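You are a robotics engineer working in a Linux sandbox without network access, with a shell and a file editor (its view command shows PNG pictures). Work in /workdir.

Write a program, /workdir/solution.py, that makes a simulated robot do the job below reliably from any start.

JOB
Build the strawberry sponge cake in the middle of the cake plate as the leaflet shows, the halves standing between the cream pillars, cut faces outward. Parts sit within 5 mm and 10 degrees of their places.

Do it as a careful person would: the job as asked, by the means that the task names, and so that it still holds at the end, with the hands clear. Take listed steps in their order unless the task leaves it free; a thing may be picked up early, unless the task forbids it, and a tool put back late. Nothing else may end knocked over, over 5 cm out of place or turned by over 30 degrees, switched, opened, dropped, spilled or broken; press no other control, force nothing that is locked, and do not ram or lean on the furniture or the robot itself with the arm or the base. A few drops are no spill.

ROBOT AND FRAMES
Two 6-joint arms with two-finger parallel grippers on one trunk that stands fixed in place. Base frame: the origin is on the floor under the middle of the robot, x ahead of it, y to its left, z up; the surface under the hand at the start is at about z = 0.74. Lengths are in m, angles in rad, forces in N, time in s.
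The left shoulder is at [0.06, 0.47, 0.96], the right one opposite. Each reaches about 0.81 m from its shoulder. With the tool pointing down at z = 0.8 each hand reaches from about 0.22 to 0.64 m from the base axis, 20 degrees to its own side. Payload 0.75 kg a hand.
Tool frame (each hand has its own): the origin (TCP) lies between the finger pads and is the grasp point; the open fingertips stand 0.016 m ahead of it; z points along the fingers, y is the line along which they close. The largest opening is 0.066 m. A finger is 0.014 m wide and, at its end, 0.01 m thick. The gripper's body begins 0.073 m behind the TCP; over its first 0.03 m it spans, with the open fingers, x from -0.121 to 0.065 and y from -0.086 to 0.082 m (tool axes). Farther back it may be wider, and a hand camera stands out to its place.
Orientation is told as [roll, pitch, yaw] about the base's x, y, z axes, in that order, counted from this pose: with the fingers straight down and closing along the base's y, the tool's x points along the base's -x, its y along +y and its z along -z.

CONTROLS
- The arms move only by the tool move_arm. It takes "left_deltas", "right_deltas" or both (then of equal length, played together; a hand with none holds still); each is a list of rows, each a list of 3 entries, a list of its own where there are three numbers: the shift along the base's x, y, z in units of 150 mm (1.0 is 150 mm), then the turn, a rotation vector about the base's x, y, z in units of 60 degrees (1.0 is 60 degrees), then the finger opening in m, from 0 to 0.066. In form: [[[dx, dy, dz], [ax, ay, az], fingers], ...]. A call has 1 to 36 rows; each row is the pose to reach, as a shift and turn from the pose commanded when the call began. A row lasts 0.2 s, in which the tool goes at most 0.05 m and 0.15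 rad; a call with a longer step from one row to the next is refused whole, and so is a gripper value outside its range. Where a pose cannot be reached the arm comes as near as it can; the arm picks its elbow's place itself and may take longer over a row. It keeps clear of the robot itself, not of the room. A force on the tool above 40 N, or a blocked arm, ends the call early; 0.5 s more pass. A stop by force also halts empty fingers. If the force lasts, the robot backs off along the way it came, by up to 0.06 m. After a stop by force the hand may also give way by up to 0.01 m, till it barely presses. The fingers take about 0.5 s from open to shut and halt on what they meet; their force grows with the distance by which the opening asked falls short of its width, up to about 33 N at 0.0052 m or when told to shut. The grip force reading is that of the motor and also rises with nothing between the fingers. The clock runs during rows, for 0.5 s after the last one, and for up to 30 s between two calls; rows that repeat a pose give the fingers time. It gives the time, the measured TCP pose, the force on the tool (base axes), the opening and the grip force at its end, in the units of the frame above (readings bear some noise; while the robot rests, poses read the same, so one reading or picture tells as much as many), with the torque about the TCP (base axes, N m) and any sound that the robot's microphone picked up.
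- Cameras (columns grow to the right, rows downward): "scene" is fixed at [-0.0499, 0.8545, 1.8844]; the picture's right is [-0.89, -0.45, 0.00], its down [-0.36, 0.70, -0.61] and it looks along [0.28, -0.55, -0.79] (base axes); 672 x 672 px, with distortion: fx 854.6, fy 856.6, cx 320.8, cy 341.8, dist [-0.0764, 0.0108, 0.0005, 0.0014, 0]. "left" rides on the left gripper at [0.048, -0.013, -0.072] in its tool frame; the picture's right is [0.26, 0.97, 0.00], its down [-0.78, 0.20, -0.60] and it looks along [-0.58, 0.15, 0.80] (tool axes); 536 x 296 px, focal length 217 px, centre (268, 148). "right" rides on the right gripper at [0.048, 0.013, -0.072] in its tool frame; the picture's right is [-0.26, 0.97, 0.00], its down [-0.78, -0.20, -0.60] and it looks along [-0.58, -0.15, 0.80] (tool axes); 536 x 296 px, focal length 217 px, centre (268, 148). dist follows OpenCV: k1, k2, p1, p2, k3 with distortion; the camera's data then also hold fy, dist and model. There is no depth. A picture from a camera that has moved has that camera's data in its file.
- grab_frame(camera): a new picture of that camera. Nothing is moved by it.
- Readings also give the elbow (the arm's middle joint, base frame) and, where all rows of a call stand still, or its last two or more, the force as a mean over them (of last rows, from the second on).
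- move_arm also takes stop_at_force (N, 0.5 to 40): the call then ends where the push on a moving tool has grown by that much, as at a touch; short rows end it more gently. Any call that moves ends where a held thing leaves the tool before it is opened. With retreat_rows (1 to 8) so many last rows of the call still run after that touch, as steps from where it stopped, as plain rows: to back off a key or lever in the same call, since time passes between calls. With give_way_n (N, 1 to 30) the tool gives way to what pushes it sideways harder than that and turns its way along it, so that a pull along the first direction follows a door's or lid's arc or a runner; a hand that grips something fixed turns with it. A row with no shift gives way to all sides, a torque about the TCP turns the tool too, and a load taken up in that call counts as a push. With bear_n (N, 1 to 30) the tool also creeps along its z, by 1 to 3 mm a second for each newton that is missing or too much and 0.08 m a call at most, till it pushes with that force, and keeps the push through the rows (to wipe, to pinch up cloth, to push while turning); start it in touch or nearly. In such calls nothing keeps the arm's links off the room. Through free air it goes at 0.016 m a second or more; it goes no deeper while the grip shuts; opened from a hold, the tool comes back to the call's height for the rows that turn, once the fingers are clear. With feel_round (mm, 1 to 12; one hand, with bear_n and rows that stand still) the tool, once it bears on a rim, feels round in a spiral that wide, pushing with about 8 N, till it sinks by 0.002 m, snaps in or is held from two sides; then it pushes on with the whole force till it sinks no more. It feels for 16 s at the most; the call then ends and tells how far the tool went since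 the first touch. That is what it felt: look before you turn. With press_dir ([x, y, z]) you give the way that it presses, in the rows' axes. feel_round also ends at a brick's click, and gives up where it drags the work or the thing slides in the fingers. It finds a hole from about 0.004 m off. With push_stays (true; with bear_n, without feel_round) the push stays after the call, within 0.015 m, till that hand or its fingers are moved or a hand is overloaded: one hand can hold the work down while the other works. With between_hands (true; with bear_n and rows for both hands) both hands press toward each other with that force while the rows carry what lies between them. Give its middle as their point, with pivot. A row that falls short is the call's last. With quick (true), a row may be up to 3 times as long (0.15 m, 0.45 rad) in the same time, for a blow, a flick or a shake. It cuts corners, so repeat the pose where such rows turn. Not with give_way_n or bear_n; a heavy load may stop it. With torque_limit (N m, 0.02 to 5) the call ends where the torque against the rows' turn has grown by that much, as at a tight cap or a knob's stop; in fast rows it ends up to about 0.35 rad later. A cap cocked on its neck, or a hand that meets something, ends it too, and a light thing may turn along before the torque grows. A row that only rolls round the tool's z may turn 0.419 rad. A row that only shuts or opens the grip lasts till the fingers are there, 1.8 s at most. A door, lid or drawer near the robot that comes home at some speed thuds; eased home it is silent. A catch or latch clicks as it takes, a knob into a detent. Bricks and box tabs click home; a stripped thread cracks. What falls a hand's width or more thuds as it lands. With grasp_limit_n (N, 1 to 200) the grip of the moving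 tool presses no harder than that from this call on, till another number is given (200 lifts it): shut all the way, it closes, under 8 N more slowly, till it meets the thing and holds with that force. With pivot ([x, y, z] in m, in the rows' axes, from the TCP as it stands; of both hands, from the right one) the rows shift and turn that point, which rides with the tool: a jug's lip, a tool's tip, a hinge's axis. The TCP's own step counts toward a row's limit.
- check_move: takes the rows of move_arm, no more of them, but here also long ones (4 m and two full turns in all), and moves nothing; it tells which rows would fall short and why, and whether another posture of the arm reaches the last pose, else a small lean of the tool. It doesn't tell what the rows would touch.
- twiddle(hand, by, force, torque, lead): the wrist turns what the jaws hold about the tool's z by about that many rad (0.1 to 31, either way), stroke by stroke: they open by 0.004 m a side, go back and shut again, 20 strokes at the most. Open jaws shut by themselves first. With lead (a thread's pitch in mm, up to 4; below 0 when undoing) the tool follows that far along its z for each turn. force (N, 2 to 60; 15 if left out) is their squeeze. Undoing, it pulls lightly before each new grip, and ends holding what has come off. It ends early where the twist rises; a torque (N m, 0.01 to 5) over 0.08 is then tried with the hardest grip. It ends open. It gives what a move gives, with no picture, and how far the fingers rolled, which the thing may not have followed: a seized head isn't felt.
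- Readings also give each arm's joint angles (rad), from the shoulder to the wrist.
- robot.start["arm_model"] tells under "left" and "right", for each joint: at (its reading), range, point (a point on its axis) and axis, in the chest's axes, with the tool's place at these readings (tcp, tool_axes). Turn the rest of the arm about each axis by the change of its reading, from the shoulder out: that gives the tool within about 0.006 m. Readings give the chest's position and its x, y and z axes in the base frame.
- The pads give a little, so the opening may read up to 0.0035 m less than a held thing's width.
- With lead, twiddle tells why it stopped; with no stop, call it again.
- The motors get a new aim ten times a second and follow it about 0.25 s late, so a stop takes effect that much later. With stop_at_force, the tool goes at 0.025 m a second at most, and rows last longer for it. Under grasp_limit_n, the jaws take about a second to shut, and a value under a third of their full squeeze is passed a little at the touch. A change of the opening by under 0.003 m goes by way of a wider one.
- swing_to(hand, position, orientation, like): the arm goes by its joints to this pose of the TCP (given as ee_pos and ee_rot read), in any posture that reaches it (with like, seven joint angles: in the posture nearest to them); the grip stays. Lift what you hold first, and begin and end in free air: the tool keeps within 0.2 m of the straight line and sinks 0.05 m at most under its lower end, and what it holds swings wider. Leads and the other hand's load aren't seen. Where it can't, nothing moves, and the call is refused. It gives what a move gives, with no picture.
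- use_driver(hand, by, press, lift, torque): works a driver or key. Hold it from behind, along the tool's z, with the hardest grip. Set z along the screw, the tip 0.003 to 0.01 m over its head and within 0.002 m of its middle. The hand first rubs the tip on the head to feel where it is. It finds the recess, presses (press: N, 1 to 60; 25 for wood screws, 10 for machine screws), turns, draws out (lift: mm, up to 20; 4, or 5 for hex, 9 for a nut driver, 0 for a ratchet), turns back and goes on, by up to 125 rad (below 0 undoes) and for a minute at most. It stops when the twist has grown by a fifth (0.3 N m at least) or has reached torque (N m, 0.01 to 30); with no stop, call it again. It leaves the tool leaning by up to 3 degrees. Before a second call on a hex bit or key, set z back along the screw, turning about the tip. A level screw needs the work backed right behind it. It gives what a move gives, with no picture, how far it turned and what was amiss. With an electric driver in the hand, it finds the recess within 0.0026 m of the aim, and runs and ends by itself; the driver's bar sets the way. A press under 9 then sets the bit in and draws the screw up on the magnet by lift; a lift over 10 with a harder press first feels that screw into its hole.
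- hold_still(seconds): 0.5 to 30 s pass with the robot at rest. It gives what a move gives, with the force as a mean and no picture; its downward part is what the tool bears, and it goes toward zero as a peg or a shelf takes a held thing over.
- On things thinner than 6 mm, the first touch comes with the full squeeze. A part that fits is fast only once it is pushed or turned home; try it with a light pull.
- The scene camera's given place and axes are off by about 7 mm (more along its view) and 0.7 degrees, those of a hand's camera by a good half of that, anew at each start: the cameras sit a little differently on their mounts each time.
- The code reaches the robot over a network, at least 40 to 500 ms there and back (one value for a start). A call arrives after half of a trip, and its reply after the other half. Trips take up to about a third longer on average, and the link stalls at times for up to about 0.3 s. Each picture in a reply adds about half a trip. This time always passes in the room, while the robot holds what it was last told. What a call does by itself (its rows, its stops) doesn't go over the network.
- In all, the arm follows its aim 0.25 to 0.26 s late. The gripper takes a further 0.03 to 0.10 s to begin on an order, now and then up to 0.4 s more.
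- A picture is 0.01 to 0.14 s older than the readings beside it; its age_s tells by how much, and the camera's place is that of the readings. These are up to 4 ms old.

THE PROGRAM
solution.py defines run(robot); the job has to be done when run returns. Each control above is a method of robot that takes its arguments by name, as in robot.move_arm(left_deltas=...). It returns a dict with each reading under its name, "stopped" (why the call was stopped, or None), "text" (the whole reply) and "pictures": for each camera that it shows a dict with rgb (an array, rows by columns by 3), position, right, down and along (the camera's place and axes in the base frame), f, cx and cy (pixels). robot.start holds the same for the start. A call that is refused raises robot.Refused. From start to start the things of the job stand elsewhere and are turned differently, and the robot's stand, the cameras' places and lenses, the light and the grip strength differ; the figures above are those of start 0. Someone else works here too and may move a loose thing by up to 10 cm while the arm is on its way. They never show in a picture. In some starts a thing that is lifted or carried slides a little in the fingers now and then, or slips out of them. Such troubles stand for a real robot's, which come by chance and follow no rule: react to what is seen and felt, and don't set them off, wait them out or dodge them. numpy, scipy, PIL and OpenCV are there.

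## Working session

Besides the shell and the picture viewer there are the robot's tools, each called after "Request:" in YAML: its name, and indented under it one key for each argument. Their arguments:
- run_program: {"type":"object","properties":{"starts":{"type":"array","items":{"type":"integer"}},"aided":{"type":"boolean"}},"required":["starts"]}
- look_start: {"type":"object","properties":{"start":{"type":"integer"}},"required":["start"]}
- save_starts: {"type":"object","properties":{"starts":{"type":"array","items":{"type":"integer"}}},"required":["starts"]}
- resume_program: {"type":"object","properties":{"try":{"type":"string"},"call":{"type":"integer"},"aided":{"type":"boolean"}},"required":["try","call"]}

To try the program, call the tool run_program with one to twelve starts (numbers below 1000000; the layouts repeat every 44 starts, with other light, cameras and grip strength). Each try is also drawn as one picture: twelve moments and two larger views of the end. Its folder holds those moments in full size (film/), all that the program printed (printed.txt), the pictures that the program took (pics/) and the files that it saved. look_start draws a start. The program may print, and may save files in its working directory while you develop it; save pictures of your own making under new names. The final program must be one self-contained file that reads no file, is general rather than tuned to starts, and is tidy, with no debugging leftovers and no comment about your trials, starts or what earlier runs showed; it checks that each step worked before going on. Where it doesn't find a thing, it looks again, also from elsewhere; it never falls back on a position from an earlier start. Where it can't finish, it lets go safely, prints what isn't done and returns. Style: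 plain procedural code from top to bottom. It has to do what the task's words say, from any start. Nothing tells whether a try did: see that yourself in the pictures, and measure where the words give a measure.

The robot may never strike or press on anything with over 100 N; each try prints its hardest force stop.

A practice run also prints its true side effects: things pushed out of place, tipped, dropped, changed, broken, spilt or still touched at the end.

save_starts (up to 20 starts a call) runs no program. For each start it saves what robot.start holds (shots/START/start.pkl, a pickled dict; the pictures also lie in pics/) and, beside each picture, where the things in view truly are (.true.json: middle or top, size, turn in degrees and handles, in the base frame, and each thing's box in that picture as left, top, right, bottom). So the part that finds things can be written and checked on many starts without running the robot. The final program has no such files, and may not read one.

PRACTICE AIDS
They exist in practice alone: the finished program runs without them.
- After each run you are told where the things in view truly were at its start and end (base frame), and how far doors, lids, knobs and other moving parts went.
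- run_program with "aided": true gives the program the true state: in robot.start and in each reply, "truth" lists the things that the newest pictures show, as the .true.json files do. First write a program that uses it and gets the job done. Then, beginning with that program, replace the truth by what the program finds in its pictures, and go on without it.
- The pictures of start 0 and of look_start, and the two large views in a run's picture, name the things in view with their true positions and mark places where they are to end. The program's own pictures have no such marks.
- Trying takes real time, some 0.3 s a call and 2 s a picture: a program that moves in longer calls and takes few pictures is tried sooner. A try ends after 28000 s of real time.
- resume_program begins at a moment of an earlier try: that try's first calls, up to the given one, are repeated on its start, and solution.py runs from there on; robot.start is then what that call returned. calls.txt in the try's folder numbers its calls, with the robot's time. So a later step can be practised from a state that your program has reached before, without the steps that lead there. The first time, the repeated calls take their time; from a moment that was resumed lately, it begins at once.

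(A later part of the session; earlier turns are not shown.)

```bash
cd /workdir; cat src/60_plan* src/70_carry*
```

```text
# ---------------------------------------------------------------- planning

def tool_poses(kind, p, R):
    """The tool's pose for each pose of the part, each hold and each spin."""
    shape = KINDS[kind]
    spun = (R[:, None] @ turn(2, np.arange(shape.spins) * 2 * np.pi / shape.spins))[:, None]
    shift, axes = np.array([hold.p for hold in shape.holds]), np.array([hold.R for hold in shape.holds])
    return p[:, None, None] + (spun @ shift[:, None, :, None])[..., 0], spun @ axes[:, None]


def effort(hand, p, R):
    """How awkward these tool poses are; infinite where the arm cannot take them."""
    cost = np.full(p.shape[:-1], np.inf)
    good = (np.abs(R[..., 2, 1]) < 0.6) & (R[..., 2, 2] < -0.25) & (extension(hand, p, R) < REACH)
    good[good] = reachable(hand, p[good], R[good]) & reachable(hand, p[good] + HOVER * UP, R[good])
    p, R = p[good], R[good]
    _, _, _, roll, pitch, spin = inverse(hand, p, R).T
    tilt = np.arccos(-R[:, 2, 2].clip(-1, 1))
    cost[good] = (tilt ** 2 + 25 * np.maximum(0, tilt - 1.05) ** 2 + 10 * R[:, 2, 1] ** 2 + 0.04 * spin ** 2 + 0.1 * roll ** 2
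                  + 3 * np.maximum(0, 0.45 - pitch) + (np.maximum(0, extension(hand, p, R) - 0.56) / 0.03) ** 2)
    return cost


def tightness(room):
    """What it costs to grip with so little room round the hand."""
    return np.where(room > -0.007, 0.005 / np.clip(room, 0.001, 0.01) - 0.5 + 5000 * np.maximum(0, 0.001 - room), np.inf)


def pose_costs(hand, p, R, grip, obstacles):
    """The effort of gripping at these tool poses, with the room round the hand and earlier mishaps counted in."""
    cost = effort(hand, p, R)
    good = np.isfinite(cost)
    cost[good] += tightness(grip_room(hand, p[good], R[good], grip, obstacles))
    for spot, axes in world.blocked:
        cost += 8 * ((length(p - spot) < 0.02) & ((R * axes).sum((-1, -2)) > 2.8))
    return cost


def grip_costs(kind, p, R, without):
    """The cost of each hand, hold and spin for a part at one pose."""
    shape = KINDS[kind]
    tool_p, tool_R = (poses[0] for poses in tool_poses(kind, p[None], R[None]))
    widths = np.array([hold.width for hold in shape.holds])
    costs = np.zeros((len(HANDS),) + tool_p.shape[:2])
    for hand, first in product(HANDS, np.unique(widths, return_index=True)[1]):
        alike = widths == widths[first]
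        costs[HANDS.index(hand), alike] = pose_costs(hand, tool_p[alike], tool_R[alike], shape.holds[first], posts(without))
    if "sponge" in kind:
        own_p, own_R = (poses[0, :, 0] for poses in tool_poses(kind, UP[None], np.eye(3)[None]))
        all_but_hub = np.delete(posts_of(new_thing(kind, UP)), 1, 0)
        costs += tightness(grip_room("left", own_p, own_R, shape.holds[0], all_but_hub))[:, None]
    return costs + np.array([hold.cost for hold in shape.holds])[:, None]


def free_spots(thing):
    """Points on the table and the trays with room for a small part, the roomiest first, and the tops of bare pedestals."""
    sides = sorted(tray.p[1] for tray in world.trays)
    low = np.array([world.front + 0.02, sides[0] - TRAY_HALF[1], 0])
    high = np.array([world.back - 0.015, sides[1] + TRAY_HALF[1], 0])
    grid = ground_grid((low + high) / 2, (high - low)[:2] / 2, 0.01).reshape(-1, 3)
    room = np.minimum(grid - low, high - grid)[:, :2].min(-1)
    grid[:, 2] = floor_under(grid)
    for tray in world.trays:
        room = np.minimum(room, np.abs(over_rim(tray, grid)) + 0.005)
    for x, y, radius, _ in posts(thing):
        room = np.minimum(room, length(grid[:, :2] - (x, y)) - radius)
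    room -= length(hull(thing.kind) - middle(thing.kind)).max() + 0.003
    spots = []
    while room.max() > 0:
        spots.append(grid[room.argmax()])
        room[length(grid - spots[-1]) < 0.045] = 0
    for pedestal in known("pedestal") if not KINDS[thing.kind].sunk else ():
        bare = all(length((sponge.p - pedestal.p)[:2]) > 0.09 for sponge in sponges())
        if bare and vacant(pedestal.p + 0.045 * UP, thing.kind):
            spots.append(np.r_[pedestal.p[:2], PEDESTAL])
    return np.reshape(spots, (-1, 3))


def resting_places(thing):
    """Poses in which a small part can be put down for a new grip; from a slight lean it drops on to its foot."""
    kind, spots, tilts = thing.kind, free_spots(thing), [np.eye(3)]
    if KINDS[kind].sunk:
        tilts = turn(1, KINDS[kind].lies)
    elif toppled(thing):
        tilts = [turn(1, -0.19 * np.sign(thing.R[2, 0])), thing.R]
    yaws = np.arange(1 if kind == "berry" and len(tilts) == 1 else 12) * np.pi / 6
    R = np.vstack([turn(2, yaws) @ tilt for tilt in tilts])
    feet = -R @ middle(kind) - (R[:, 2] @ (hull(kind) - middle(kind)).T).min(-1)[:, None] * UP
    return (spots[:, None] + feet).reshape(-1, 3), np.tile(R, (len(spots), 1, 1))


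def near_places(goal):
    """Places beside a sponge's own where it stands firm, so that one hand can pass it to the other."""
    shifts = np.vstack([reach * outward(np.arange(12) * np.pi / 6) for reach in (0.012, 0.022)])
    return goal.p + shifts, np.tile(goal.R, (len(shifts), 1, 1))


def cost_to_go(spots, goal):
    """What is left to pay from each resting place, and with the part in hand by each hold."""
    in_hand = goal
    for _ in range(3):
        resting = (spots + in_hand).min(1) + HOP_COST
        in_hand = np.minimum(goal, (spots + resting[:, None]).min(0, initial=np.inf))
    return resting, in_hand


def dithering(thing):
    """What it costs each hand to take over a part that has been looked at again and again."""
    return np.array([[2 * max(0, thing.looks - 2) ** 2 * (thing.seen_by not in (hand, None))] for hand in HANDS])


def plan(things, goals):
    """The next hop toward filling the goals: the part, the hand, the hold, and where it is put down."""
    kind = things[0].kind
    sources = np.array([(grip_costs(kind, thing.p, thing.R, thing).min(-1) + dithering(thing)).ravel() for thing in things])
    ends = [grip_costs(kind, goal.p, goal.R, min(things, key=lambda t: length(t.p - goal.p))).min(-1).ravel() for goal in goals]
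    ends = np.where(np.less(ends, 5 * HOP_COST), ends, np.inf)
    p, R = resting_places(things[0]) if kind in SMALL else near_places(goals[0])
    tool_p, tool_R = tool_poses(kind, p, R)
    spots = np.hstack([effort(hand, tool_p, tool_R).min(-1) + [hold.cost for hold in KINDS[kind].holds] for hand in HANDS])
    checked = set()
    while True:
        ways = [cost_to_go(spots, end) for end in ends]
        totals = np.array([(sources + in_hand).min(1) for _, in_hand in ways])
        pairs = zip(*linear_sum_assignment(np.minimum(totals, 100)))
        g, t = min(pairs, key=lambda pair: totals[pair])
        if np.isinf(totals[g, t]):
            return Record(thing=things[t], cost=np.inf)
        resting, in_hand = ways[g]
        option = (sources[t] + in_hand).argmin()
        hand, hold = divmod(option, len(KINDS[kind].holds))
        hop = Record(thing=things[t], hand=HANDS[hand], hold=hold, goal=goals[g], cost=totals[g, t], turns=None, grip=None)
        if ends[g][option] <= in_hand[option]:
            hop.end = goals[g]
            return hop
        spot = (spots[:, option] + resting).argmin()
        if spot in checked:
            hop.end = new_thing(kind, p[spot], R[spot])
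            return hop
        checked.add(spot)
        spots[spot] = grip_costs(kind, p[spot], R[spot], things[t]).min(-1).ravel()


def fetch(thing):
    """A hop that brings a small part nearer, held anyhow, for when no proper hold gets at it."""
    headings, tilts = np.radians(np.meshgrid(np.arange(0, 360, 10), STEEP[STEEP >= 0]))
    R, here = attitude(headings, tilts), centre(thing)
    width = 2 * length((KINDS[thing.kind].bodies[0][1] - middle(thing.kind))[:, :2]).max() - 0.008
    grip, spots, options = Record(width=width, opening=min(WIDEST, width + 0.016), play=0.8 * width), free_spots(thing), []
    remote = 20 * np.maximum(0, from_shoulder(spots) - 0.55)
    for hand, pinch in product(HANDS, PINCH + width * np.array([0, 0.2])):
        taking = (pose_costs(hand, here - pinch * R[..., 2], R, grip, posts(thing))
                  + 3 * (R[..., 1] @ thing.R[:, 2]) ** 2 + 3 * (pinch > PINCH))
        for k in np.argsort(remote + 9 * (length((spots - SHOULDER[hand])[:, :2]) > 0.66), kind="stable")[:6]:
            there = spots[k] + (here[2] - floor_under(here)) * UP
            leaving = pose_costs(hand, there - pinch * R[..., 2], R, grip, posts(thing)) + remote[k]
            swing = wrap(headings[:, None] - headings[..., None])
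            costs = taking[..., None] + leaving[:, None] + 0.3 * np.abs(swing)
            best = np.unravel_index(costs.argmin(), costs.shape)
            options.append((costs[best], hand, pinch, R[best[:2]], there, turn(2, swing[best])))
    if not options:
        return Record(thing=thing, cost=np.inf)
    cost, hand, pinch, R, there, swing = min(options, key=lambda option: option[0])
    grip.p, grip.R = middle(thing.kind) - pinch * thing.R.T @ R[:, 2], thing.R.T @ R
    end = new_thing(thing.kind, there + swing @ (thing.p - here), swing @ thing.R)
    return Record(thing=thing, hand=hand, grip=grip, end=end, goal=None, turns=None,
                  cost=cost + (2 + 2 * thing.fetches) * HOP_COST)


def eased(hop, loose, goals):
    """A costly hop, or a fetch in its stead if that makes the rest easier; with no way at all, any part may be fetched."""
    thing, rough = hop.thing, fetch(hop.thing)
    if np.isfinite(rough.cost):
        here, (thing.p, thing.R) = (thing.p, thing.R), (rough.end.p, rough.end.R)
        rest = plan([thing], goals).cost
        thing.p, thing.R = here
        if rough.cost + rest < hop.cost:
            return rough
    if np.isfinite(hop.cost):
        return hop
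    others = [fetch(other) for other in loose if other.fetches < 3 and (toppled(other) or not on_cake(other))]
    return min([hop] + others, key=lambda option: option.cost)


# ---------------------------------------------------------------- carrying

def choose_spins(hop):
    """Fixes the tool's pose in the part's frame, and the very pose in which the part is put down."""
    thing, end, shape = hop.thing, hop.end, KINDS[hop.thing.kind]
    hand, hold = HANDS.index(hop.hand), shape.holds[hop.hold]
    here, there = (grip_costs(thing.kind, pose.p, pose.R, thing)[hand, hop.hold] for pose in (thing, end))
    spins = turn(2, np.arange(shape.spins) * 2 * np.pi / shape.spins)
    swing = np.arccos(np.clip((np.einsum("aij,bij->ab", thing.R @ spins, end.R @ spins) - 1) / 2, -1, 1))
    costs = here[:, None] + there + 0.3 * swing
    first, last = np.unravel_index(costs.argmin(), costs.shape)
    if hop.turns is not None:
        first, last = hop.turns
    hop.grip = Record(p=spins[first] @ hold.p, R=spins[first] @ hold.R, width=hold.width, opening=hold.opening, play=0.005)
    hop.end = new_thing(thing.kind, end.p, end.R @ spins[last] @ spins[first].T)


def gripped(pose, grip):
    """The tool's pose when it holds a part at this pose."""
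    return pose.p + pose.R @ grip.p, pose.R @ grip.R


def lower(hand, p, R, heights):
    """Comes down to a pose in stages, correcting the aim on the way, till something is in the way; returns the miss."""
    for height in heights[:-1]:
        miss = glide(hand, p + height * UP, R, gain=0.7)
        DEV.stages.append(miss * 1e3)
        if miss[2] < -0.014:
            return miss - height * UP
    return glide(hand, p + heights[-1] * UP, R, step=0.006)


def confirm_part(view, thing):
    """Tells from a close picture whether a small part has stayed, and refines its place."""
    kind, views, stuck = thing.kind, thing.views + [view], KINDS[thing.kind].sunk and upright(thing)
    spread = np.array([0.001, 0.001, 0, 0, 0, 0.05 * (kind == "half")])
    p, R, _ = search(lambda p, R, _: match(kind, views, p, R, 0, stuck), centre(thing)[None], thing.R[None], spread, 5)
    log("confirm %.2f" % match(kind, [view], p[None], R[None], 0, stuck)[0], (p - centre(thing)) * 1e3, "%.1f" % np.degrees(length(turn_between(thing.R, R))))
    thing.p, thing.R = p - R @ middle(kind), R
    return match(kind, [view], p[None], R[None], 0, stuck)[0] > 0.4 * KINDS[kind].sure


def confirm_sponge(view, sponge):
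    """Tells from a close picture whether a sponge has stayed, going by the dark hole in its hub."""
    feet = sponge.p + ground_grid(np.zeros(3), 0.003, 0.0015).reshape(-1, 3)
    top = KINDS[sponge.kind].posts[1, 2]
    hole, hub = (colour_at(view, "dark", place(feet, sponge.R, lathe([(radius, top)]))) for radius in (0.0045, 0.011))
    log("confirm %.3f" % np.clip(np.nan_to_num(hole - hub), -0.2, 0.2).mean(-1).max())
    return np.clip(np.nan_to_num(hole - hub), -0.2, 0.2).mean(-1).max() > 0.12


def check_stem(hop):
    """Measures with both cameras how a part with a stem sits in the fingers; tells whether it can be stuck in so."""
    hand, grip, kind = hop.hand, hop.grip, hop.thing.kind
    views, (tool_p, tool_R) = [snap(hand)], tool(hand)
    R0 = tool_R @ grip.R.T
    p0, spread = tool_p + R0 @ (middle(kind) - grip.p), np.array([0.0015] * 3 + [0.08] * 3)
    views += look_across(views[0], p0 - 0.5 * R0 @ middle(kind))

    def score(p, R, coarseness):
        unlikely = (length(p - p0) / 0.003) ** 2 + (length(turn_between(R0, R)) / 0.15) ** 2
        return match(kind, views, p, R, coarseness) - 0.015 * np.log1p(unlikely)

    moves = dice.normal(size=(600, 6)) * spread * dice.uniform(0, 3, (600, 1))
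    p, R, best = search(score, p0 + moves[:, :3], rotation(moves[:, 3:]) @ R0, spread, 12)
    log("stem %.2f" % best, "was %.2f" % match(kind, views, p0[None], R0[None])[0], len(views), "head", (p - p0) * 1e3 @ tool_R, "turn", np.degrees(turn_between(R0, R)) @ tool_R, "tip", (p - p0 - (R - R0) @ middle(kind)) * 1e3)
    DEV.held(p0, R0, p, R)
    if best > 0.5 * KINDS[kind].sure:
        grip.p, grip.R = middle(kind) + R.T @ (tool_p - p), R.T @ tool_R
        world.arm[hand].load = (hull(kind) - grip.p) @ grip.R
    p, R = gripped(hop.end, grip)
    return reachable(hand, p, R) and grip_room(hand, p[None], R[None], grip, posts())[0] > -0.008


def let_go(hop, rise):
    arm = world.arm[hop.hand]
    arm.hop, arm.load = None, np.zeros((0, 3))
    fingers(hop.hand, hop.grip.opening)
    p, R = tool(hop.hand)
    glide(hop.hand, p + rise * UP, R)


def leave(thing, p, R, fallen=False):
    """Notes where a part has been left, with whatever it bears."""
    borne = riders(thing)
    take_along(borne, thing, new_thing(thing.kind, p, R))
    for rider in borne:
        rider.seen_by = None
    thing.p, thing.R, thing.seen_by, thing.looks, thing.fallen = p, R, None, 0, fallen
    world.things.append(thing)


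def lay_aside(hop):
    """Lowers a part that cannot go to its place: a small one on to a free spot, a sponge on to what is under it."""
    hand, (p, R) = hop.hand, tool(hop.hand)
    points = np.vstack([world.arm[hand].load, finger(gap(hand), 1), finger(gap(hand), -1)])
    if hop.thing.kind in SMALL:
        attitudes = np.vstack([turn(2, np.arange(12) * np.pi / 6) @ axes for axes in (R, FINGERS_DOWN)])
        spots = free_spots(hop.thing)[:, None] + (HOVER - (attitudes[:, 2] @ points.T).min(-1))[:, None] * UP
        attitudes = np.broadcast_to(attitudes, spots.shape + (3,))
        costs = pose_costs(hand, spots - (HOVER - 0.002) * UP, attitudes, hop.grip, posts())
        costs += 2 * length(spots - p) + 3 * (np.arange(24) >= 12)
        if np.isfinite(costs).any():
            with suppress(Lost):
                travel(hand, best_of(spots, -costs)[0], best_of(attitudes, -costs)[0])
    p, R = tool(hand)
    glide(hand, np.r_[p[:2], floor_under(p, hop.thing.kind not in SMALL) - (points @ R[2]).min()], R)


def empty_hands():
    """Ends a carry that has gone wrong, with the part put down and the hand clear of it."""
    for hand, arm in world.arm.items():
        hop, arm.hop = arm.hop, None
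        if hop:
            if len(arm.load) and gap(hand) > 0.003:
                lay_aside(hop)
            p, R = tool(hand)
            R = R @ hop.grip.R.T
            p = p - R @ hop.grip.p
            let_go(hop, 2 * HOVER)
            if hop.thing.kind not in SMALL:
                leave(hop.thing, np.r_[p[:2], floor_under(p, for_sponge=True)], turn(2, bearing(R[:, 0])), True)


def pick_up(hop, rise):
    """Checks from just above that the part is still there, grips it and lifts it."""
    hand, thing, grip, arm = hop.hand, hop.thing, hop.grip, world.arm[hop.hand]
    use(hand)
    fingers(hand, grip.opening)
    p, R = gripped(thing, grip)
    travel(hand, p + HOVER * UP, R)
    thing.seen_by = None
    if not (confirm_part if thing.kind in SMALL else confirm_sponge)(snap(hand), thing):
        raise Lost("the %s has moved" % thing.kind)
    p, R = gripped(thing, grip)
    miss = lower(hand, p, R, (0.028, 0.012, 0.0))
    log("grasp", hand, thing.kind, "miss", miss * 1e3, "tilt %.0f" % np.degrees(np.arccos(min(1, -R[2, 2]))), "h %.0f" % (grip.p[2] * 1e3), *DEV.stages[-2:])
    if length(miss) > 0.008:
        world.blocked.append((p, R))
        glide(hand, p + 2 * HOVER * UP, R)
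        raise Lost("the fingers cannot get round the " + thing.kind)
    forget(thing)
    arm.hop = hop
    fingers(hand, 0.0, grasp_limit_n=12 if thing.kind in SMALL else 200)
    grip.p = grip.p - thing.R.T @ (miss - R[:, 1] * (miss @ R[:, 1]))
    arm.load = (hull(thing.kind) - grip.p) @ grip.R
    DEV.gap = gap(hand)
    glide(hand, p + rise * UP, R, gain=0.7)


def put_down(hop, heights):
    """Lowers the part and lets it go, unless something stops it short; tells whether it is down."""
    hand, (p, R) = hop.hand, gripped(hop.end, hop.grip)
    miss = lower(hand, p, R, heights)
    log("put", "miss", miss * 1e3, "gap %.1f %.1f" % (DEV.gap * 1e3, gap(hand) * 1e3), "tilt %.0f" % np.degrees(np.arccos(min(1, -R[2, 2]))), *DEV.stages[-3:])
    if miss[2] < (-0.011 if hop.thing.kind in SMALL else -0.02):
        glide(hand, p + (heights[0] + 0.012) * UP, R)
        return False
    let_go(hop, HOVER)
    leave(hop.thing, hop.end.p, hop.end.R)
    return True


def carry(hop):
    """Takes a part from where it is to the end of the hop."""
    if hop.grip is None:
        choose_spins(hop)
    thing, hand, sunk = hop.thing, hop.hand, KINDS[hop.thing.kind].sunk
    if thing.kind not in SMALL and not thing.fallen and length(hop.end.p - thing.p) < 0.07:
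        pick_up(hop, 0.016)
        p, R = gripped(hop.end, hop.grip)
        glide(hand, p + 0.012 * UP, R, gain=0.7)
        if put_down(hop, (0.008, 0.004, -0.002)):
            return
    else:
        pick_up(hop, HOVER + sunk * upright(thing))
        sunk *= upright(hop.end)
        DEV.tag += " held"
        for _ in range(3 if sunk else 1):
            p, R = gripped(hop.end, hop.grip)
            travel(hand, p + (sunk + HOVER) * UP, R)
            if sunk and not check_stem(hop):
                break
            if put_down(hop, (sunk + 0.028, sunk + 0.012, sunk + 0.005, -0.0015)):
                return
    layers()[-1].seen_by = None
    raise Lost("the %s does not go into its place" % thing.kind)
```

```bash
cd /workdir; cat dev/lg.sh; grep -n "LOST\|DEAD\|stock" runs/024_start139/log.txt | cut -c1-220 | head -40; echo; grep -n "LOST\|DEAD\|stock\|STOP" runs/024_start141/log.txt | cut -c1-220 | head -40
```

```text
# usage: lg.sh RUN from to [exclude-regex]
sed 's/array//g; s/np.float64//g; s/np.int64//g; s/  */ /g; s/\[ /[/g; s/ \]/]/g' /workdir/runs/$1/log.txt | awk -v a=$2 -v b=$3 '($1+0>=a && $1+0<=b){$2="";$3="";print}' | grep -Ev "${4:-xxxx}" | cut -c1-${5:-170}
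5: 121.8   281   26 stock [0, 0, 0, 0] 0.29459046143196166 0.694590461431959 [('pla', array([446., -13., 740.])), ('nes', array([ 581., -293.,  774.])), ('pil', array([567., 307., 774.])), ('ros', array([ 360., -445.,  7
218: 965.0  1652  112 LOST a berry is not where it was
222:1029.5  1757  115 stock [0, 1, 0, 0]
226:1094.8  1856  119 stock [0, 1, 0, 0]
230:1160.8  1949  123 stock [0, 1, 0, 0]
234:1227.4  2036  126 stock [0, 1, 0, 0]
235:1227.4  2036  126 DEAD END a berry cannot be found
240:1297.2  2147  131 stock [0, 0, 0, 0]
243:1309.5  2167  133 LOST a berry is not where it was
247:1372.4  2280  136 stock [0, 1, 0, 0]
251:1437.4  2397  139 stock [0, 1, 0, 0]
255:1503.8  2489  142 stock [0, 1, 0, 0]
259:1569.6  2575  145 stock [0, 1, 0, 0]
260:1569.6  2575  145 DEAD END a berry cannot be found
265:1637.6  2663  149 stock [0, 0, 0, 0]
268:1647.6  2674  150 LOST a berry is not where it was
272:1710.7  2754  153 stock [0, 1, 0, 0]
276:1776.4  2840  157 stock [0, 1, 0, 0]
280:1842.8  2932  161 stock [0, 1, 0, 0]
284:1908.3  3043  164 stock [0, 1, 0, 0]
285:1908.3  3043  164 DEAD END a berry cannot be found

5: 103.5   251   25 stock [0, 0, 0, 0] 0.30320693723328696 0.699206937233287 [('pla', array([501.,  92., 740.])), ('nes', array([ 575., -235.,  774.])), ('pil', array([588., 366., 774.])), ('ros', array([ 394., -142.,  7
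236: 957.3  1696  120 STOPPED stopped in row 5 (left hand): the held thing left the tool; the commanded pose is now the measured one 
239: 958.7  1696  120 LOST the berry is not held as it should be
243:1023.9  1798  124 stock [0, 0, 0, 0]
284:1191.4  2064  160 STOPPED stopped in row 15 (left hand): the held thing left the tool; the commanded pose is now the measured one 
287:1194.8  2064  160 LOST the pick is not held as it should be
288:1194.8  2067  160 STOPPED stopped in row 3 (left hand): the held thing left the tool; the commanded pose is now the measured one 
293:1264.0  2189  165 stock [0, 0, 0, 0]
296:1277.1  2215  168 DEAD END the pick cannot be gripped and brought to its place
312:1351.6  2354  175 stock [0, 0, 0, 0]
315:1367.0  2376  177 DEAD END the pick cannot be gripped and brought to its place
331:1441.3  2478  182 stock [0, 0, 0, 0]
334:1455.2  2495  186 DEAD END the pick cannot be gripped and brought to its place
```

```bash
cd /workdir; cat dev/shots.py; cat dev/wrap.py | head -120
```

```text
"""usage: shots.py RUN idx... : shows logged pictures with the believed things drawn in"""
exec(open('/workdir/dev/off.py').read())
restore_mark=restore
def restore(D,s):
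    for h in HANDS: world.arm[h].errors=s['errors'][h]
    world.things=[new_thing(*t) for t in s['things']]; return shot(s)
def draw(v):
    im=bgr(v)
    for t in world.things:
        K=KINDS[t.kind]
        pts=[project(v,place(t.p,t.R,lathe([(c[3],c[2])],np.arange(0,6.28,0.15))+(c[0],c[1],0))) for c in getattr(K,'circles',[])]
        if t.kind in SMALL: pts+=[outline(v,place(t.p,t.R,b)[None],14)[0][0] for _,b in K.bodies]
        for x in np.vstack(pts+[np.zeros((0,2))]):
            if np.abs(x).max()<1e4: cv2.circle(im,tuple(np.round(x).astype(int)),0,(255,255,0),-1)
    return im
if __name__=='__main__':
    D=load(sys.argv[1]); S=D['shots']
    if len(sys.argv)==2: print(' '.join('%d:%s@%.0f'%(i,s['tag'].replace(' ','_')[:9],s['state']['clock']) for i,s in enumerate(S)))
    else: sheet([cv2.putText(draw(restore(D,S[int(i)])),'%s %s %.0fs'%(i,S[int(i)]['tag'],S[int(i)]['state']['clock']),(3,290),0,0.5,(0,255,255)) for i in sys.argv[2:]],3 if len(sys.argv)>6 else 2)
_run = run
def run(robot):
    try: _run(Spy(robot))
    except RuntimeError as e: log('TIME LIMIT'); print(e)
    except Exception: log(traceback.format_exc()); print(traceback.format_exc())
    finally:
        log('END', [(t.kind, (t.p * 1e3).round(1), round(np.degrees(bearing(t.R[:, 0])))) for t in world.things if t.kind not in ('pedestal', 'holder')]); dump()
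```

```bash
cd /workdir; sh dev/lg.sh 024_start139 940 970; sh dev/lg.sh 024_start139 1290 1312; python3 dev/shots.py 024_start139 | tr ' ' '\n' | awk -F@ '$2>945 && $2<970' | tr '\n' ' '; cat dev/off.py; grep END runs/024_start139/log.txt | cut -c1-1500
```

```text
948.1   put miss [0.5 0.6 -0.8] gap 26.1 26.1 tilt 8 [-0.7 0.3 1.8] [-1.4 -2.5 -3.] [-0.3 -0.8 -1.1]
955.2   toppled 0.35 0.44
955.2   other 0.49 0.35 -0.3701808313512869
955.2   examine right berry 0.49 [-1.8 0.3 0.] tilt 0
955.2   OFFSET 0.37
955.2   plan berry right 9.9 [381.5 -386.5 744.] [418.8 -63.2 844.] None
965.0   examine right berry 0.59 [0.2 -0.4 0.] tilt 0
965.0   LOST a berry is not where it was
1297.2   counts [64 64 5 4 37 30]
1297.2   band 0.124
1297.2   sight right [('pla', ([-0.1, 0.2]), (0.0)), ('pil', ([-0.8, -0.1]), (-180.0)), ('nes', ([-0.5, 0.1]), (0.4))]
1297.2   stock [0, 0, 0, 0]
1297.2   plan berry right 5.5 [381.3 -386. 744.] [418.7 -63.3 844.] None
1309.5   examine right berry 0.58 [0.6 -0.6 0.] tilt 0
1309.5   LOST a berry is not where it was
123:after_ber@953 124:after_ber@955 125:berry@962 126:berry@965 """Offline harness: loads the source parts and replays logged pictures."""
import glob,pickle,sys,time,os
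for f in sorted(glob.glob('/workdir/src/*.py')): exec(compile(open(f).read(),f,'exec'))
np.set_printoptions(precision=2,suppress=True,linewidth=170)
def log(*a): print(*a)
DEV=Record(tag="",stages=[],fits=[],mark=lambda k:None,held=lambda *a:None)
def boot(start):
    world.reply=start; world.things=[]; world.trays=[]; world.blocked=[]; world.back=0.56; world.front=0.0; world.arm={}
    for h in HANDS:
        p,R=read_pose(h); pic=start['pictures'][h]
        world.setbacks=0; world.arm[h]=Record(hop=None,errors=NO_ERRORS,mount=(R.T@(pic['position']-p),R.T@picture_axes(pic)),opening=WIDEST,load=np.zeros((0,3)),parked=False,moving=np.zeros(6))
def replay(h,r,state):
    world.robot=Record(grab_frame=lambda camera:r); world.reply=state
    v=snap(h); v.rgb=r['pictures'][h]['rgb']; v.truth=r.get('truth'); return v
def sheet(ims,cols,path='/workdir/view/a.png'):
    H=max(i.shape[0] for i in ims);W=max(i.shape[1] for i in ims)
    ims=[cv2.copyMakeBorder(i,0,H-i.shape[0]+2,0,W-i.shape[1]+2,0) for i in ims]
    while len(ims)%cols: ims.append(np.zeros_like(ims[0]))
    cv2.imwrite(path,np.vstack([np.hstack(ims[k:k+cols]) for k in range(0,len(ims),cols)]))
NAMES={'cake plate':'plate','pillared sponge':'pillared sponge','nested sponge':'nested sponge','strawberry half':'half','hulled strawberry':'berry','flower pick':'pick','sugar rose':'rose'}
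def load(run):
    D=pickle.load(open(f'/workdir/runs/{run}/log.pkl','rb')); boot(D['start'])
    for f in sorted(glob.glob(f'/workdir/runs/{run}/shots_*.pkl')): D['shots']+=pickle.load(open(f,'rb'))
    return D
def shot(s):
    pic=dict(s['pic']); pic['rgb']=cv2.imdecode(pic['rgb'],1)
    v=replay(s['hand'],dict(pictures={s['hand']:pic},truth=s['truth']),s['state']); v.tag=s['tag']; v.call=s['call']; return v
def truth(D):
    T={}
    for t in (D['start'].get('truth') or [])+[t for s in D['shots'] for t in s['truth'] or []]: T[t['name'],tuple(np.round(t['centre'],2))]=t
    return list(T.values())
def bgr(v): return np.ascontiguousarray(v.rgb[:,:,::-1])
def top(v,x0=.15,x1=.85,y0=-.7,y1=.7,z=.74,res=.003):
    X=np.stack(np.broadcast_arrays(np.arange(x1,x0,-res)[:,None],np.arange(y1,y0,-res),z),-1); u=project(v,X).astype(np.float32)
    im=cv2.remap(bgr(v),u[...,0],u[...,1],cv2.INTER_LINEAR); im[~np.isfinite(sample(v,'red',u))]=0; return im
def setup(s,run='012',cal='dev/cal12.pkl'):
    C=pickle.load(open('/workdir/'+cal,'rb')); D=load(f'{run}_start{s}')
    for h in HANDS: world.arm[h].errors=C[s][0][h]
    world.things=[new_thing(*t) for t in C[s][1]]; T=truth(D)
    a=np.array([[x for x in T if NAMES.get(x['name'])==t.kind][0]['centre'][:2] for t in world.things]); b=np.array([t.p[:2] for t in world.things])
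    za,zb=a@[1,1j],b@[1,1j]; r=((zb-zb.mean())*np.conj(za-za.mean())).sum(); r/=abs(r)
    for t in T:
        z=(complex(*t['centre'][:2])-za.mean())*r+zb.mean(); t['c']=np.array([z.real,z.imag,t['centre'][2]]); t['a']=np.radians(t['yaw'])+np.angle(r); t['kind']=NAMES.get(t['name'],t['name'])
    return D,T,[shot(x) for x in D['shots']]
def crop(v,t,size=0.03,out=200,bodies=True,text=''):
    c=t.p+t.R@(middle(t.kind) if t.kind not in('rose','pick') else np.array([0,0,.035 if t.kind=='rose' else .05])); u=project(v,c); w=size*v.f/((c-v.p)@v.R[:,2]); k=out/2/w
    im=cv2.warpAffine(bgr(v),np.array([[k,0,out/2-k*u[0]],[0,k,out/2-k*u[1]]]),(out,out),flags=cv2.INTER_CUBIC); im=(255*(im/255.)**0.75).astype(np.uint8)
    for col,hull in KINDS[t.kind].bodies if bodies else []:
        for x in outline(v,place(t.p,t.R,hull)[None])[0][0]: cv2.circle(im,tuple(np.round((x-u)*k+out/2).astype(int)),1,(255,255,0),-1)
    return cv2.putText(im,text,(2,12),0,0.4,(0,255,255))
def trays(V):
    world.trays=[find_tray([v for v in V if length(v.p-sp.p)<0.5],sp.p-(0.075,0,0),0.03) for sp in world.things[1:3]]; world.back=world.things[1].p[0]+0.115; world.front=world.back-0.395
def restore(run,mark=None):
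    """World state from the last mark of a run, or from the last shot."""
    D=load(run); fs=sorted(glob.glob(f'/workdir/runs/{run}/mark_*.pkl'),key=lambda f:int(f.split('_')[-1][:-4]))
    if fs:
        vars(world).update(pickle.load(open(fs[-1 if mark is None else mark],'rb')))
        for t in world.things: t.fallen=getattr(t,'fallen',False); t.looks=getattr(t,'looks',0); t.fetches=getattr(t,'fetches',0)
    else:
        for h in HANDS: world.arm[h].errors=D['errors'][h]
        world.things=[new_thing(*t) for t in D['shots'][-1]['things']]
    return D
def state(run,call):
    boot(pickle.load(open('/workdir/shots/0/start.pkl','rb'))); vars(world).update(pickle.load(open(f'/workdir/runs/{run}/mark_{call}.pkl','rb')))
1227.4  2036  126 DEAD END a berry cannot be found
1569.6  2575  145 DEAD END a berry cannot be found
1908.3  3043  164 DEAD END a berry cannot be found
1914.6  3049  164 END [('plate', array([445.9, -13.7, 740. ]), 0), ('pillared sponge', array([444.4, -14.6, 750. ]), -180), ('half', array([444.1,  55.1, 780. ]), 92), ('half', array([383.8, -48.3, 780. ]), -149), ('half', array([446. , -85.3, 780. ]), -90), ('half', array([506.2, -50.1, 780. ]), -34), ('half', array([505.3,  22.4, 780. ]), 33), ('half', array([386.3,  21.2, 780. ]), 146), ('nested sponge', array([446.5, -14.7, 814. ]), 0), ('berry', array([502.5, -14.8, 844. ]), 0), ('berry', array([472.4,  33.8, 844. ]), 0), ('berry', array([472.8, -61.7, 844. ]), 0), ('berry', array([416.7,  33.9, 844. ]), 0), ('berry', array([388.7, -14.6, 844. ]), 0), ('pick', array([462.5, 210. , 747.3]), 0), ('rose', array([ 361. , -443.5,  786.7]), -130)]
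```

```bash
cd /workdir; sh dev/lg.sh 024_start141 1150 1280 xxx 220;  python3 dev/shots.py 024_start141 | tr ' ' '\n' | awk -F@ '$2>1150 && $2<1280' | tr '\n' ' '
```

```text
1156.4   counts [48 51 0 0 32 28]
1156.4   band 0.103
1156.4   sight left [('pla', ([-0.2, -0.2]), (0.0)), ('pil', ([0., 0.]), (120.0)), ('nes', ([0.8, 0.8]), (0.7))]
1156.4   review True
1156.4   review True
1156.4   review True
1156.4   review True
1156.4   review True
1156.4   review True
1156.4   in place berry ['0.34', '0.20', '0.39', '0.31', '0.18', '0.22']
1156.4   MARK pick call 669
1156.4   plan pick left 0.6 [486.4 266.5 746.9] [500.9 92.6 791.] None
1161.1   examine left pick 0.58 [0.2 -0.1 -0.8] tilt 0
1161.1   plan pick left 0.6 [486.5 266.5 746.] [500.9 92.6 791.] None
1166.7   confirm 0.56 [-0.1 -0. 0.] 0.0
1171.1   grasp left pick miss [0.7 -0.7 1.8] tilt 7 h 88 [0.3 1.1 -1.2] [0.3 -0.7 -1.1]
1187.1   stem 0.26 was 0.12 2 head [0.6 -0.1 0.4] turn [-1.4 -6.1 0.6] tip [6.5 -4.1 0.]
1191.4   STOPPED stopped in row 15 (left hand): the held thing left the tool; the commanded pose is now the measured one
1194.8   ASTRAY [-1.4 1.6 -0.8] [-0.3 -0.5 -0.]
1194.8   BAD GRIP 0.0056
1194.8   LOST the pick is not held as it should be
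1194.8   STOPPED stopped in row 3 (left hand): the held thing left the tool; the commanded pose is now the measured one
1196.1   ASTRAY [68.2 -255.6 27.7] [-0.5 0. 29.5]
1264.0   counts [61 66 12 0 45 28]
1264.0   band 0.129
1264.0   sight right [('pla', ([0.3, 0.4]), (0.0)), ('pil', ([-1.5, -0.3]), (120.0)), ('nes', ([-0.1, -0.7]), (0.5))]
1264.0   stock [0, 0, 0, 0]
1277.1   toppled 0.46 0.47
1277.1   examine right pick 0.46 [-0.8 0.1 0.2] tilt 85
1277.1   DEAD END the pick cannot be gripped and brought to its place
173:after_ber@1154 174:after_ber@1156 175:pick@1159 176:pick@1161 177:pick@1167 178:pick_held@1179 179:pick_held@1183 180:pick_held@1213 181:pick_held@1215 182:pick_held@1218 183:pick_held@1221 184:pick_held@1224 185:pick_held@1227 186:pick_held@1229 187:pick_held@1232 188:pick_held@1240 189:pick_held@1242 190:pick_held@1245 191:pick_held@1247 192:pick_held@1250 193:pick_held@1253 194:pick_held@1256 195:pick_held@1259 196:pick_held@1262 197:pick_held@1264 198:pick_held@1271 199:pick_held@1277 
```

```bash
cd /workdir; python3 dev/shots.py 024_start139 125 126 && cp view/a.png view/b.png; python3 dev/shots.py 024_start141 177 178 179 196 197 198 199 180
```

```text
(no output)
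```

View /workdir/view/b.png

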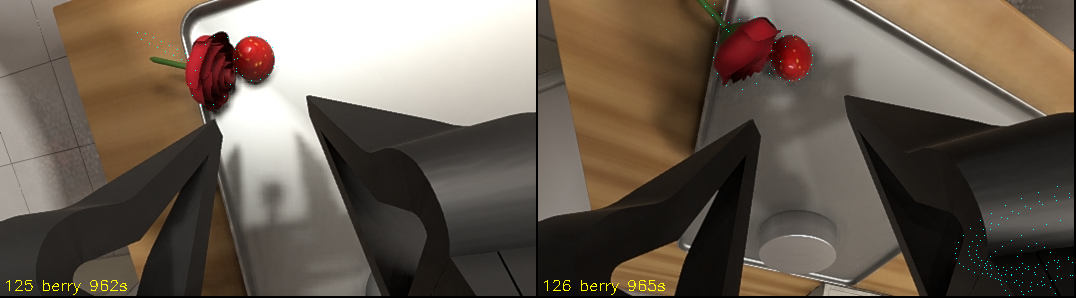

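View /workdir/view/a.png

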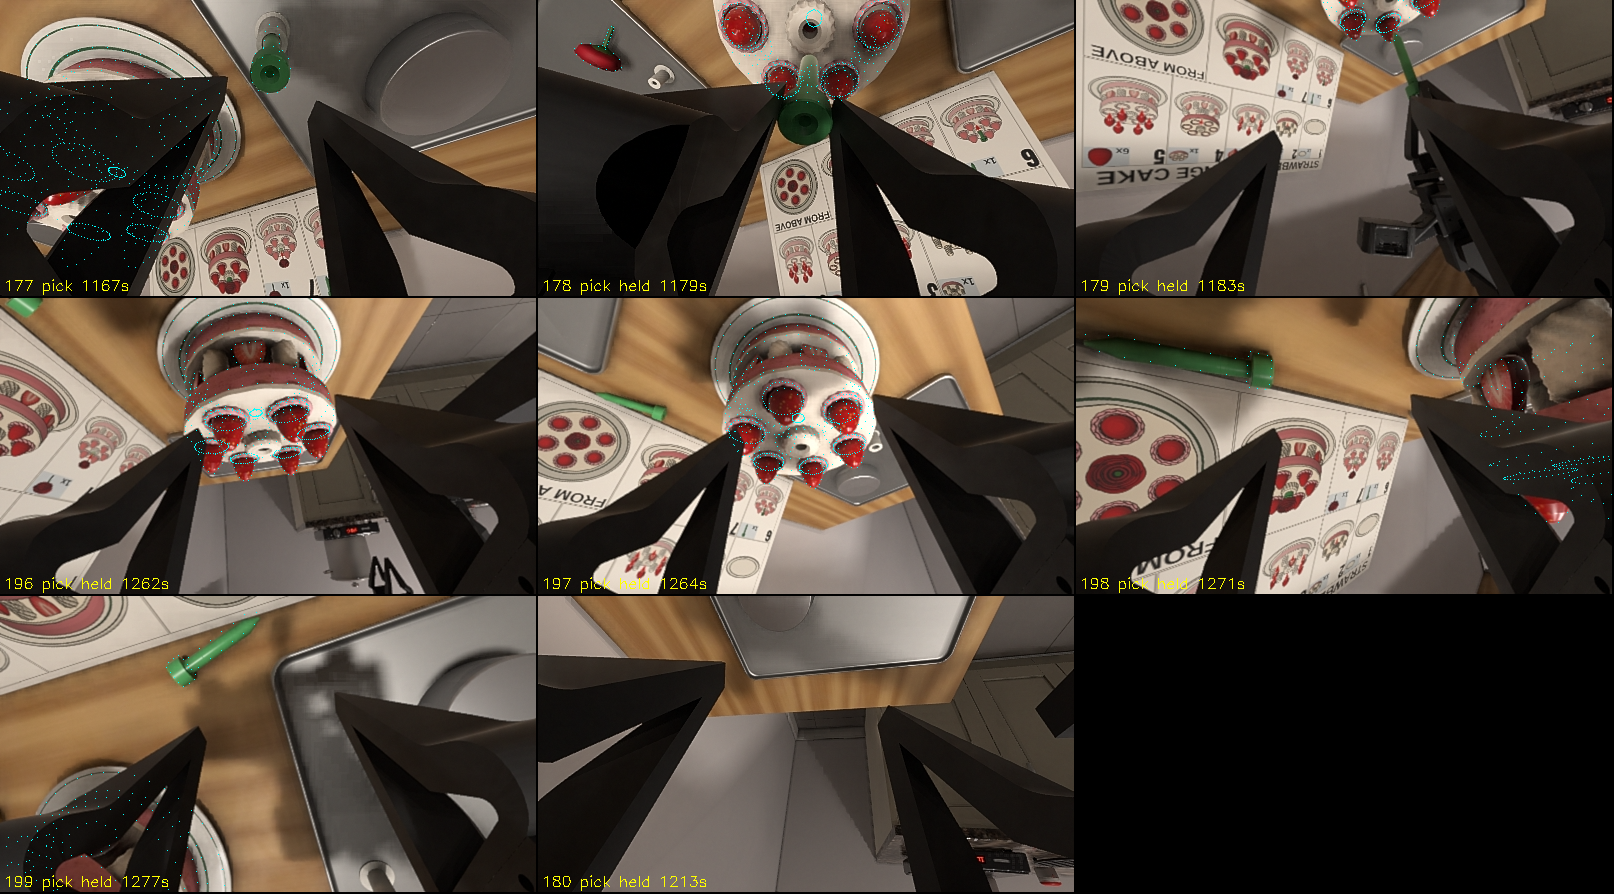

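```bash
cd /workdir; cat dev/hook.py; grep -h " stem \| HELD\|held" runs/024_*/log.txt runs/019_*/log.txt runs/020_*/log.txt | grep -v "STOPPED\|LOST" | sed 's/array//g; s/  */ /g' | cut -c1-200 | head -90
```

```text
# ================= dev hooks
import pickle, time, traceback
np.set_printoptions(precision=1, suppress=True, linewidth=200)
DEV = Record(file=None, shots=[], t0=time.time(), tag='', stages=[], moves=[], fits=[], limit=3200)
def log(*a):
    if DEV.file is None: DEV.file = open('log.txt', 'w')
    print('%6.1f %5.0f %4.0f' % (world.reply['clock'], time.time() - DEV.t0, time.process_time()), *a, file=DEV.file, flush=True)
class Spy:
    def __init__(self, robot): self.r, self.start, self.Refused, self.n = robot, robot.start, robot.Refused, 0
    def move_arm(self, **k):
        self.n += 1
        if world.reply['clock'] > DEV.limit: raise RuntimeError('dev time limit')
        r = self.r.move_arm(**k)
        if r['stopped'] or not r['text'].startswith('clock'): log('STOPPED', r['stopped'], r['text'].split('clock')[0][:300].replace('\n', ' '))
        for key in r:
            if 'sound' in key and r[key]: log('SOUND', r[key])
        return r
    def grab_frame(self, camera):
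        self.n += 1
        r = self.r.grab_frame(camera=camera)
        if camera != 'scene':
            pic = dict(r['pictures'][camera]); pic['rgb'] = cv2.imencode('.png', pic['rgb'])[1]
            DEV.shots.append(dict(hand=camera, pic=pic, truth=r.get('truth'), tag=DEV.tag, call=self.n, state={k: v for k, v in world.reply.items() if k not in ('text', 'pictures', 'truth')},
                                  errors={h: world.arm[h].errors.copy() for h in HANDS}, things=[(t.kind, t.p.copy(), t.R.copy()) for t in world.things]))
        return r
_send = send
def send(hand, poses, **k):
    arm = world.arm[hand]; moving = arm.moving.copy(); r = _send(hand, poses, **k)
    DEV.moves.append(dict(hand=hand, poses=poses, read=read_pose(hand), moving=moving, load=len(arm.load), clock=world.reply['clock'], force=world.reply[hand + '_contact_force'], ran=r, opening=arm.opening, gap=gap(hand), who=traceback.extract_stack()[-3].name + '<' + traceback.extract_stack()[-4].name))
    return r
def dump():
    start = {k: v for k, v in world.robot.start.items()}
    for k in range(0, len(DEV.shots), 80): pickle.dump(DEV.shots[k:k + 80], open('shots_%02d.pkl' % (k // 80), 'wb'))
    pickle.dump(dict(start=start, shots=[], fits=DEV.fits, moves=DEV.moves, errors={h: world.arm[h].errors for h in HANDS}), open('log.pkl', 'wb'))
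def _held(*a): DEV.shots[-1]['held'] = a
def _mark(kind):
    log('MARK', kind, 'call', world.robot.n)
    state = {k: v for k, v in vars(world).items() if k not in ('robot', 'reply')}
    keep = [(t, t.__dict__.pop('views', None)) for t in world.things]
    pickle.dump(state, open('mark_%d.pkl' % world.robot.n, 'wb'))
    for t, v in keep:
        if v is not None: t.views = v
DEV.held, DEV.mark = _held, _mark
1132.8 1930 125 stem 0.29 was 0.07 2 head [-2.6 0.9 -2. ] turn [-0. -1. 0.7] tip [ 2.5 -1.6 3. ]
1253.6 2114 141 stem 0.49 was 0.26 2 head [-0.9 -0.6 2.7] turn [-2.4 2.6 1.4] tip [-1.5 0.8 -1.2]
1366.4 2130 125 stem 0.26 was 0.18 2 head [-0.1 0.7 -0.4] turn [ 0.1 -1.3 1.2] tip [ 2. -0.4 0.5]
1481.0 2339 132 stem 0.38 was 0.24 2 head [ 1.5 -0.4 -0.3] turn [ 3.8 -1. 4.6] tip [ 0. -0.8 -0.7]
1460.1 2384 153 stem 0.35 was 0.20 2 head [-0.5 0.8 -0.7] turn [ 1.9 -2.5 1.1] tip [ 2.5 -2.9 0.9]
1585.0 2555 161 stem 0.46 was 0.30 2 head [-0.1 1. 1.7] turn [ 0.8 1.3 -0.3] tip [-0.3 0.5 -0.9]
1426.8 2233 139 stem 0.36 was 0.16 2 head [-0.8 0.6 -1.4] turn [ 3.3 -1.4 6.1] tip [ 2.6 -0.5 1.6]
1494.3 2361 142 stem 0.27 was 0.16 2 head [ 0.9 0.2 -1.1] turn [0.4 0.7 3. ] tip [1. 1. 1.4]
1187.1 2043 160 stem 0.26 was 0.12 2 head [ 0.6 -0.1 0.4] turn [-1.4 -6.1 0.6] tip [ 6.5 -4.1 0. ]
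1567.7 2507 142 stem 0.33 was 0.12 2 head [-1.1 1.1 -0.1] turn [-1.3 -0.5 0.2] tip [ 3.2 -0. 0.7]
1644.3 2609 147 stem 0.34 was 0.23 2 head [-2.2 1. 0.6] turn [2.7 1.5 1. ] tip [-0.3 1.1 -2. ]
1555.0 2479 132 stem 0.32 was 0.10 2 head [-2.3 0.8 -1.1] turn [-1.5 -1.2 -0.7] tip [ 2.7 -0.6 2.4]
1604.8 2554 133 stem 0.31 was 0.18 2 head [ 1.5 -1.3 -2.2] turn [ 4.9 -1.3 -2.8] tip [-0. 2.6 2.2]
1626.8 2592 134 stem 0.36 was 0.06 2 head [ 1.2 0.2 -0.4] turn [ 2. -8.8 -3. ] tip [-3.2 6.6 1.9]
1258.1 2025 127 stem 0.38 was 0.21 2 head [-0.5 0.9 -0.8] turn [-2.9 1.2 -0.9] tip [1. 2.7 0.9]
1334.7 2153 131 stem 0.38 was 0.20 2 head [-1.8 0.4 -3. ] turn [-1.6 0. -4. ] tip [-0. -0.1 3.5]
1312.8 2139 132 stem 0.33 was 0.07 2 head [-4.5 0. -0.3] turn [ 1.4 -0.3 6. ] tip [ 5.1 -0.4 3.1]
1385.2 2275 137 stem 0.46 was 0.25 2 head [ 0. -0.5 0.8] turn [-1.4 4.3 0.3] tip [-2.9 -1.1 -0.4]
 970.7 1739 108 stem 0.25 was 0.09 2 head [-2. 0.2 1.5] turn [-2.5 -2.9 -6.3] tip [ 5.3 -3.3 -0.8]
1095.2 1949 125 stem 0.40 was 0.17 2 head [-0.6 0.8 1. ] turn [-0.7 6.5 -1.4] tip [-1.4 -3.9 -0. ]
1205.1 2034 123 stem 0.35 was 0.13 2 head [-0.8 0.6 -1.2] turn [ 0.6 -1.7 2.2] tip [ 2.5 -1.1 1.5]
1270.4 2144 128 stem 0.47 was 0.29 2 head [-1.8 -0.1 -0.6] turn [-1.8 1. -1.7] tip [0.1 0. 1.7]
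1665.1 2883 199 stem 0.30 was 0.23 2 head [-0.2 -0.2 -1.7] turn [-1.5 1.2 0.4] tip [0.3 2.9 1.6]
1747.0 3017 204 stem 0.29 was -0.04 2 head [-1.9 0.7 -3.1] turn [ 2.4 2.4 -5.2] tip [3.2 0.9 0.4]
1322.5 2386 149 stem 0.30 was 0.22 2 head [-0.7 0. 0.3] turn [-1.4 -0.9 0.6] tip [ 2.7 -0.7 -0. ]
1401.4 2539 156 stem 0.39 was 0.17 2 head [-0.3 0.2 0.9] turn [ 3.6 -7.4 2.6] tip [ 6.1 -3.2 -0.1]
1856.2 3308 317 stem 0.27 was 0.10 2 head [-1.4 -0.9 -0.4] turn [-0.9 -2.3 4.1] tip [ 4.2 -1.5 0.6]
1916.9 3395 322 stem 0.25 was 0.19 2 head [-0.6 1.6 -0.2] turn [3.2 2. 0.6] tip [ 0.8 1. -0.3]
1695.5 2885 191 stem 0.33 was 0.20 2 head [-0.4 0.9 -0.5] turn [-0.9 -0.5 -0.1] tip [1.2 1. 0.7]
1824.5 3086 198 stem 0.36 was 0.32 2 head [-0.6 -0. 0.4] turn [-3.4 0.3 -2.9] tip [0.3 0.5 0.1]
1760.7 2798 176 stem 0.37 was 0.12 2 head [-1.8 0.1 -1.1] turn [-4.5 -3.2 -0.5] tip [ 5. -2.1 2.3]
1910.4 3031 184 stem 0.37 was 0.25 2 head [-1.8 0.3 -0.7] turn [-0.1 2.1 0.8] tip [0. 2.5 1.9]
1968.1 3145 189 stem 0.33 was 0.22 2 head [ 1.7 0.5 -1. ] turn [ 7.2 -1.6 3.3] tip [-0.5 0.2 -0.9]
2016.7 3519 320 stem 0.25 was 0.06 2 head [ 0.4 0.9 -1.8] turn [ -2.1 -23.6 7.6] tip [ 24.3 -17.3 8.2]
2139.9 3720 330 stem 0.30 was 0.20 2 head [1. 0.5 0.6] turn [-5.6 -3. 3.2] tip [-3. 0.8 0.8]
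2211.0 3852 335 stem 0.44 was 0.24 2 head [-1.8 -0.5 -1.3] turn [-1. 2. -0.8] tip [-0.6 -1.2 2.3]
1653.9 3007 267 stem 0.30 was 0.24 2 head [0.5 1.5 0.1] turn [ 0.1 -0.6 -2.6] tip [ 0.6 0.1 -0.2]
1716.4 3118 271 stem 0.45 was 0.20 2 head [-0.2 -1. -1.5] turn [ 1. -1.8 0.9] tip [1.4 0.9 1.4]
1975.9 3546 417 stem 0.29 was 0.22 2 head [ 0. -0.6 -1.1] turn [-1.2 -3.4 -0.1] tip [ 3.8 -2.5 1.2]
2031.5 3640 419 stem 0.36 was 0.24 2 head [-0.9 -0.5 -0.8] turn [-2. -0.8 0.9] tip [0.2 1.6 1.1]
1642.2 2867 189 stem 0.44 was 0.32 2 head [-1.2 -0.5 0.3] turn [-4.6 4.8 -2.9] tip [-0.2 5.3 1.1]
1719.2 2987 194 stem 0.38 was 0.11 2 head [-2.9 0.7 3.1] turn [ 2.5 -17.6 0.4] tip [17.6 -5.5 1.5]
1281.1 2271 137 stem 0.26 was 0.07 2 head [-0.3 0.2 -2.1] turn [-0.3 -6.5 2. ] tip [ 6.6 -5.1 2.6]
1330.8 2366 140 stem 0.28 was 0.19 2 head [-1.1 1.1 1. ] turn [0.5 1.9 2.4] tip [-0.1 2. -0.1]
```

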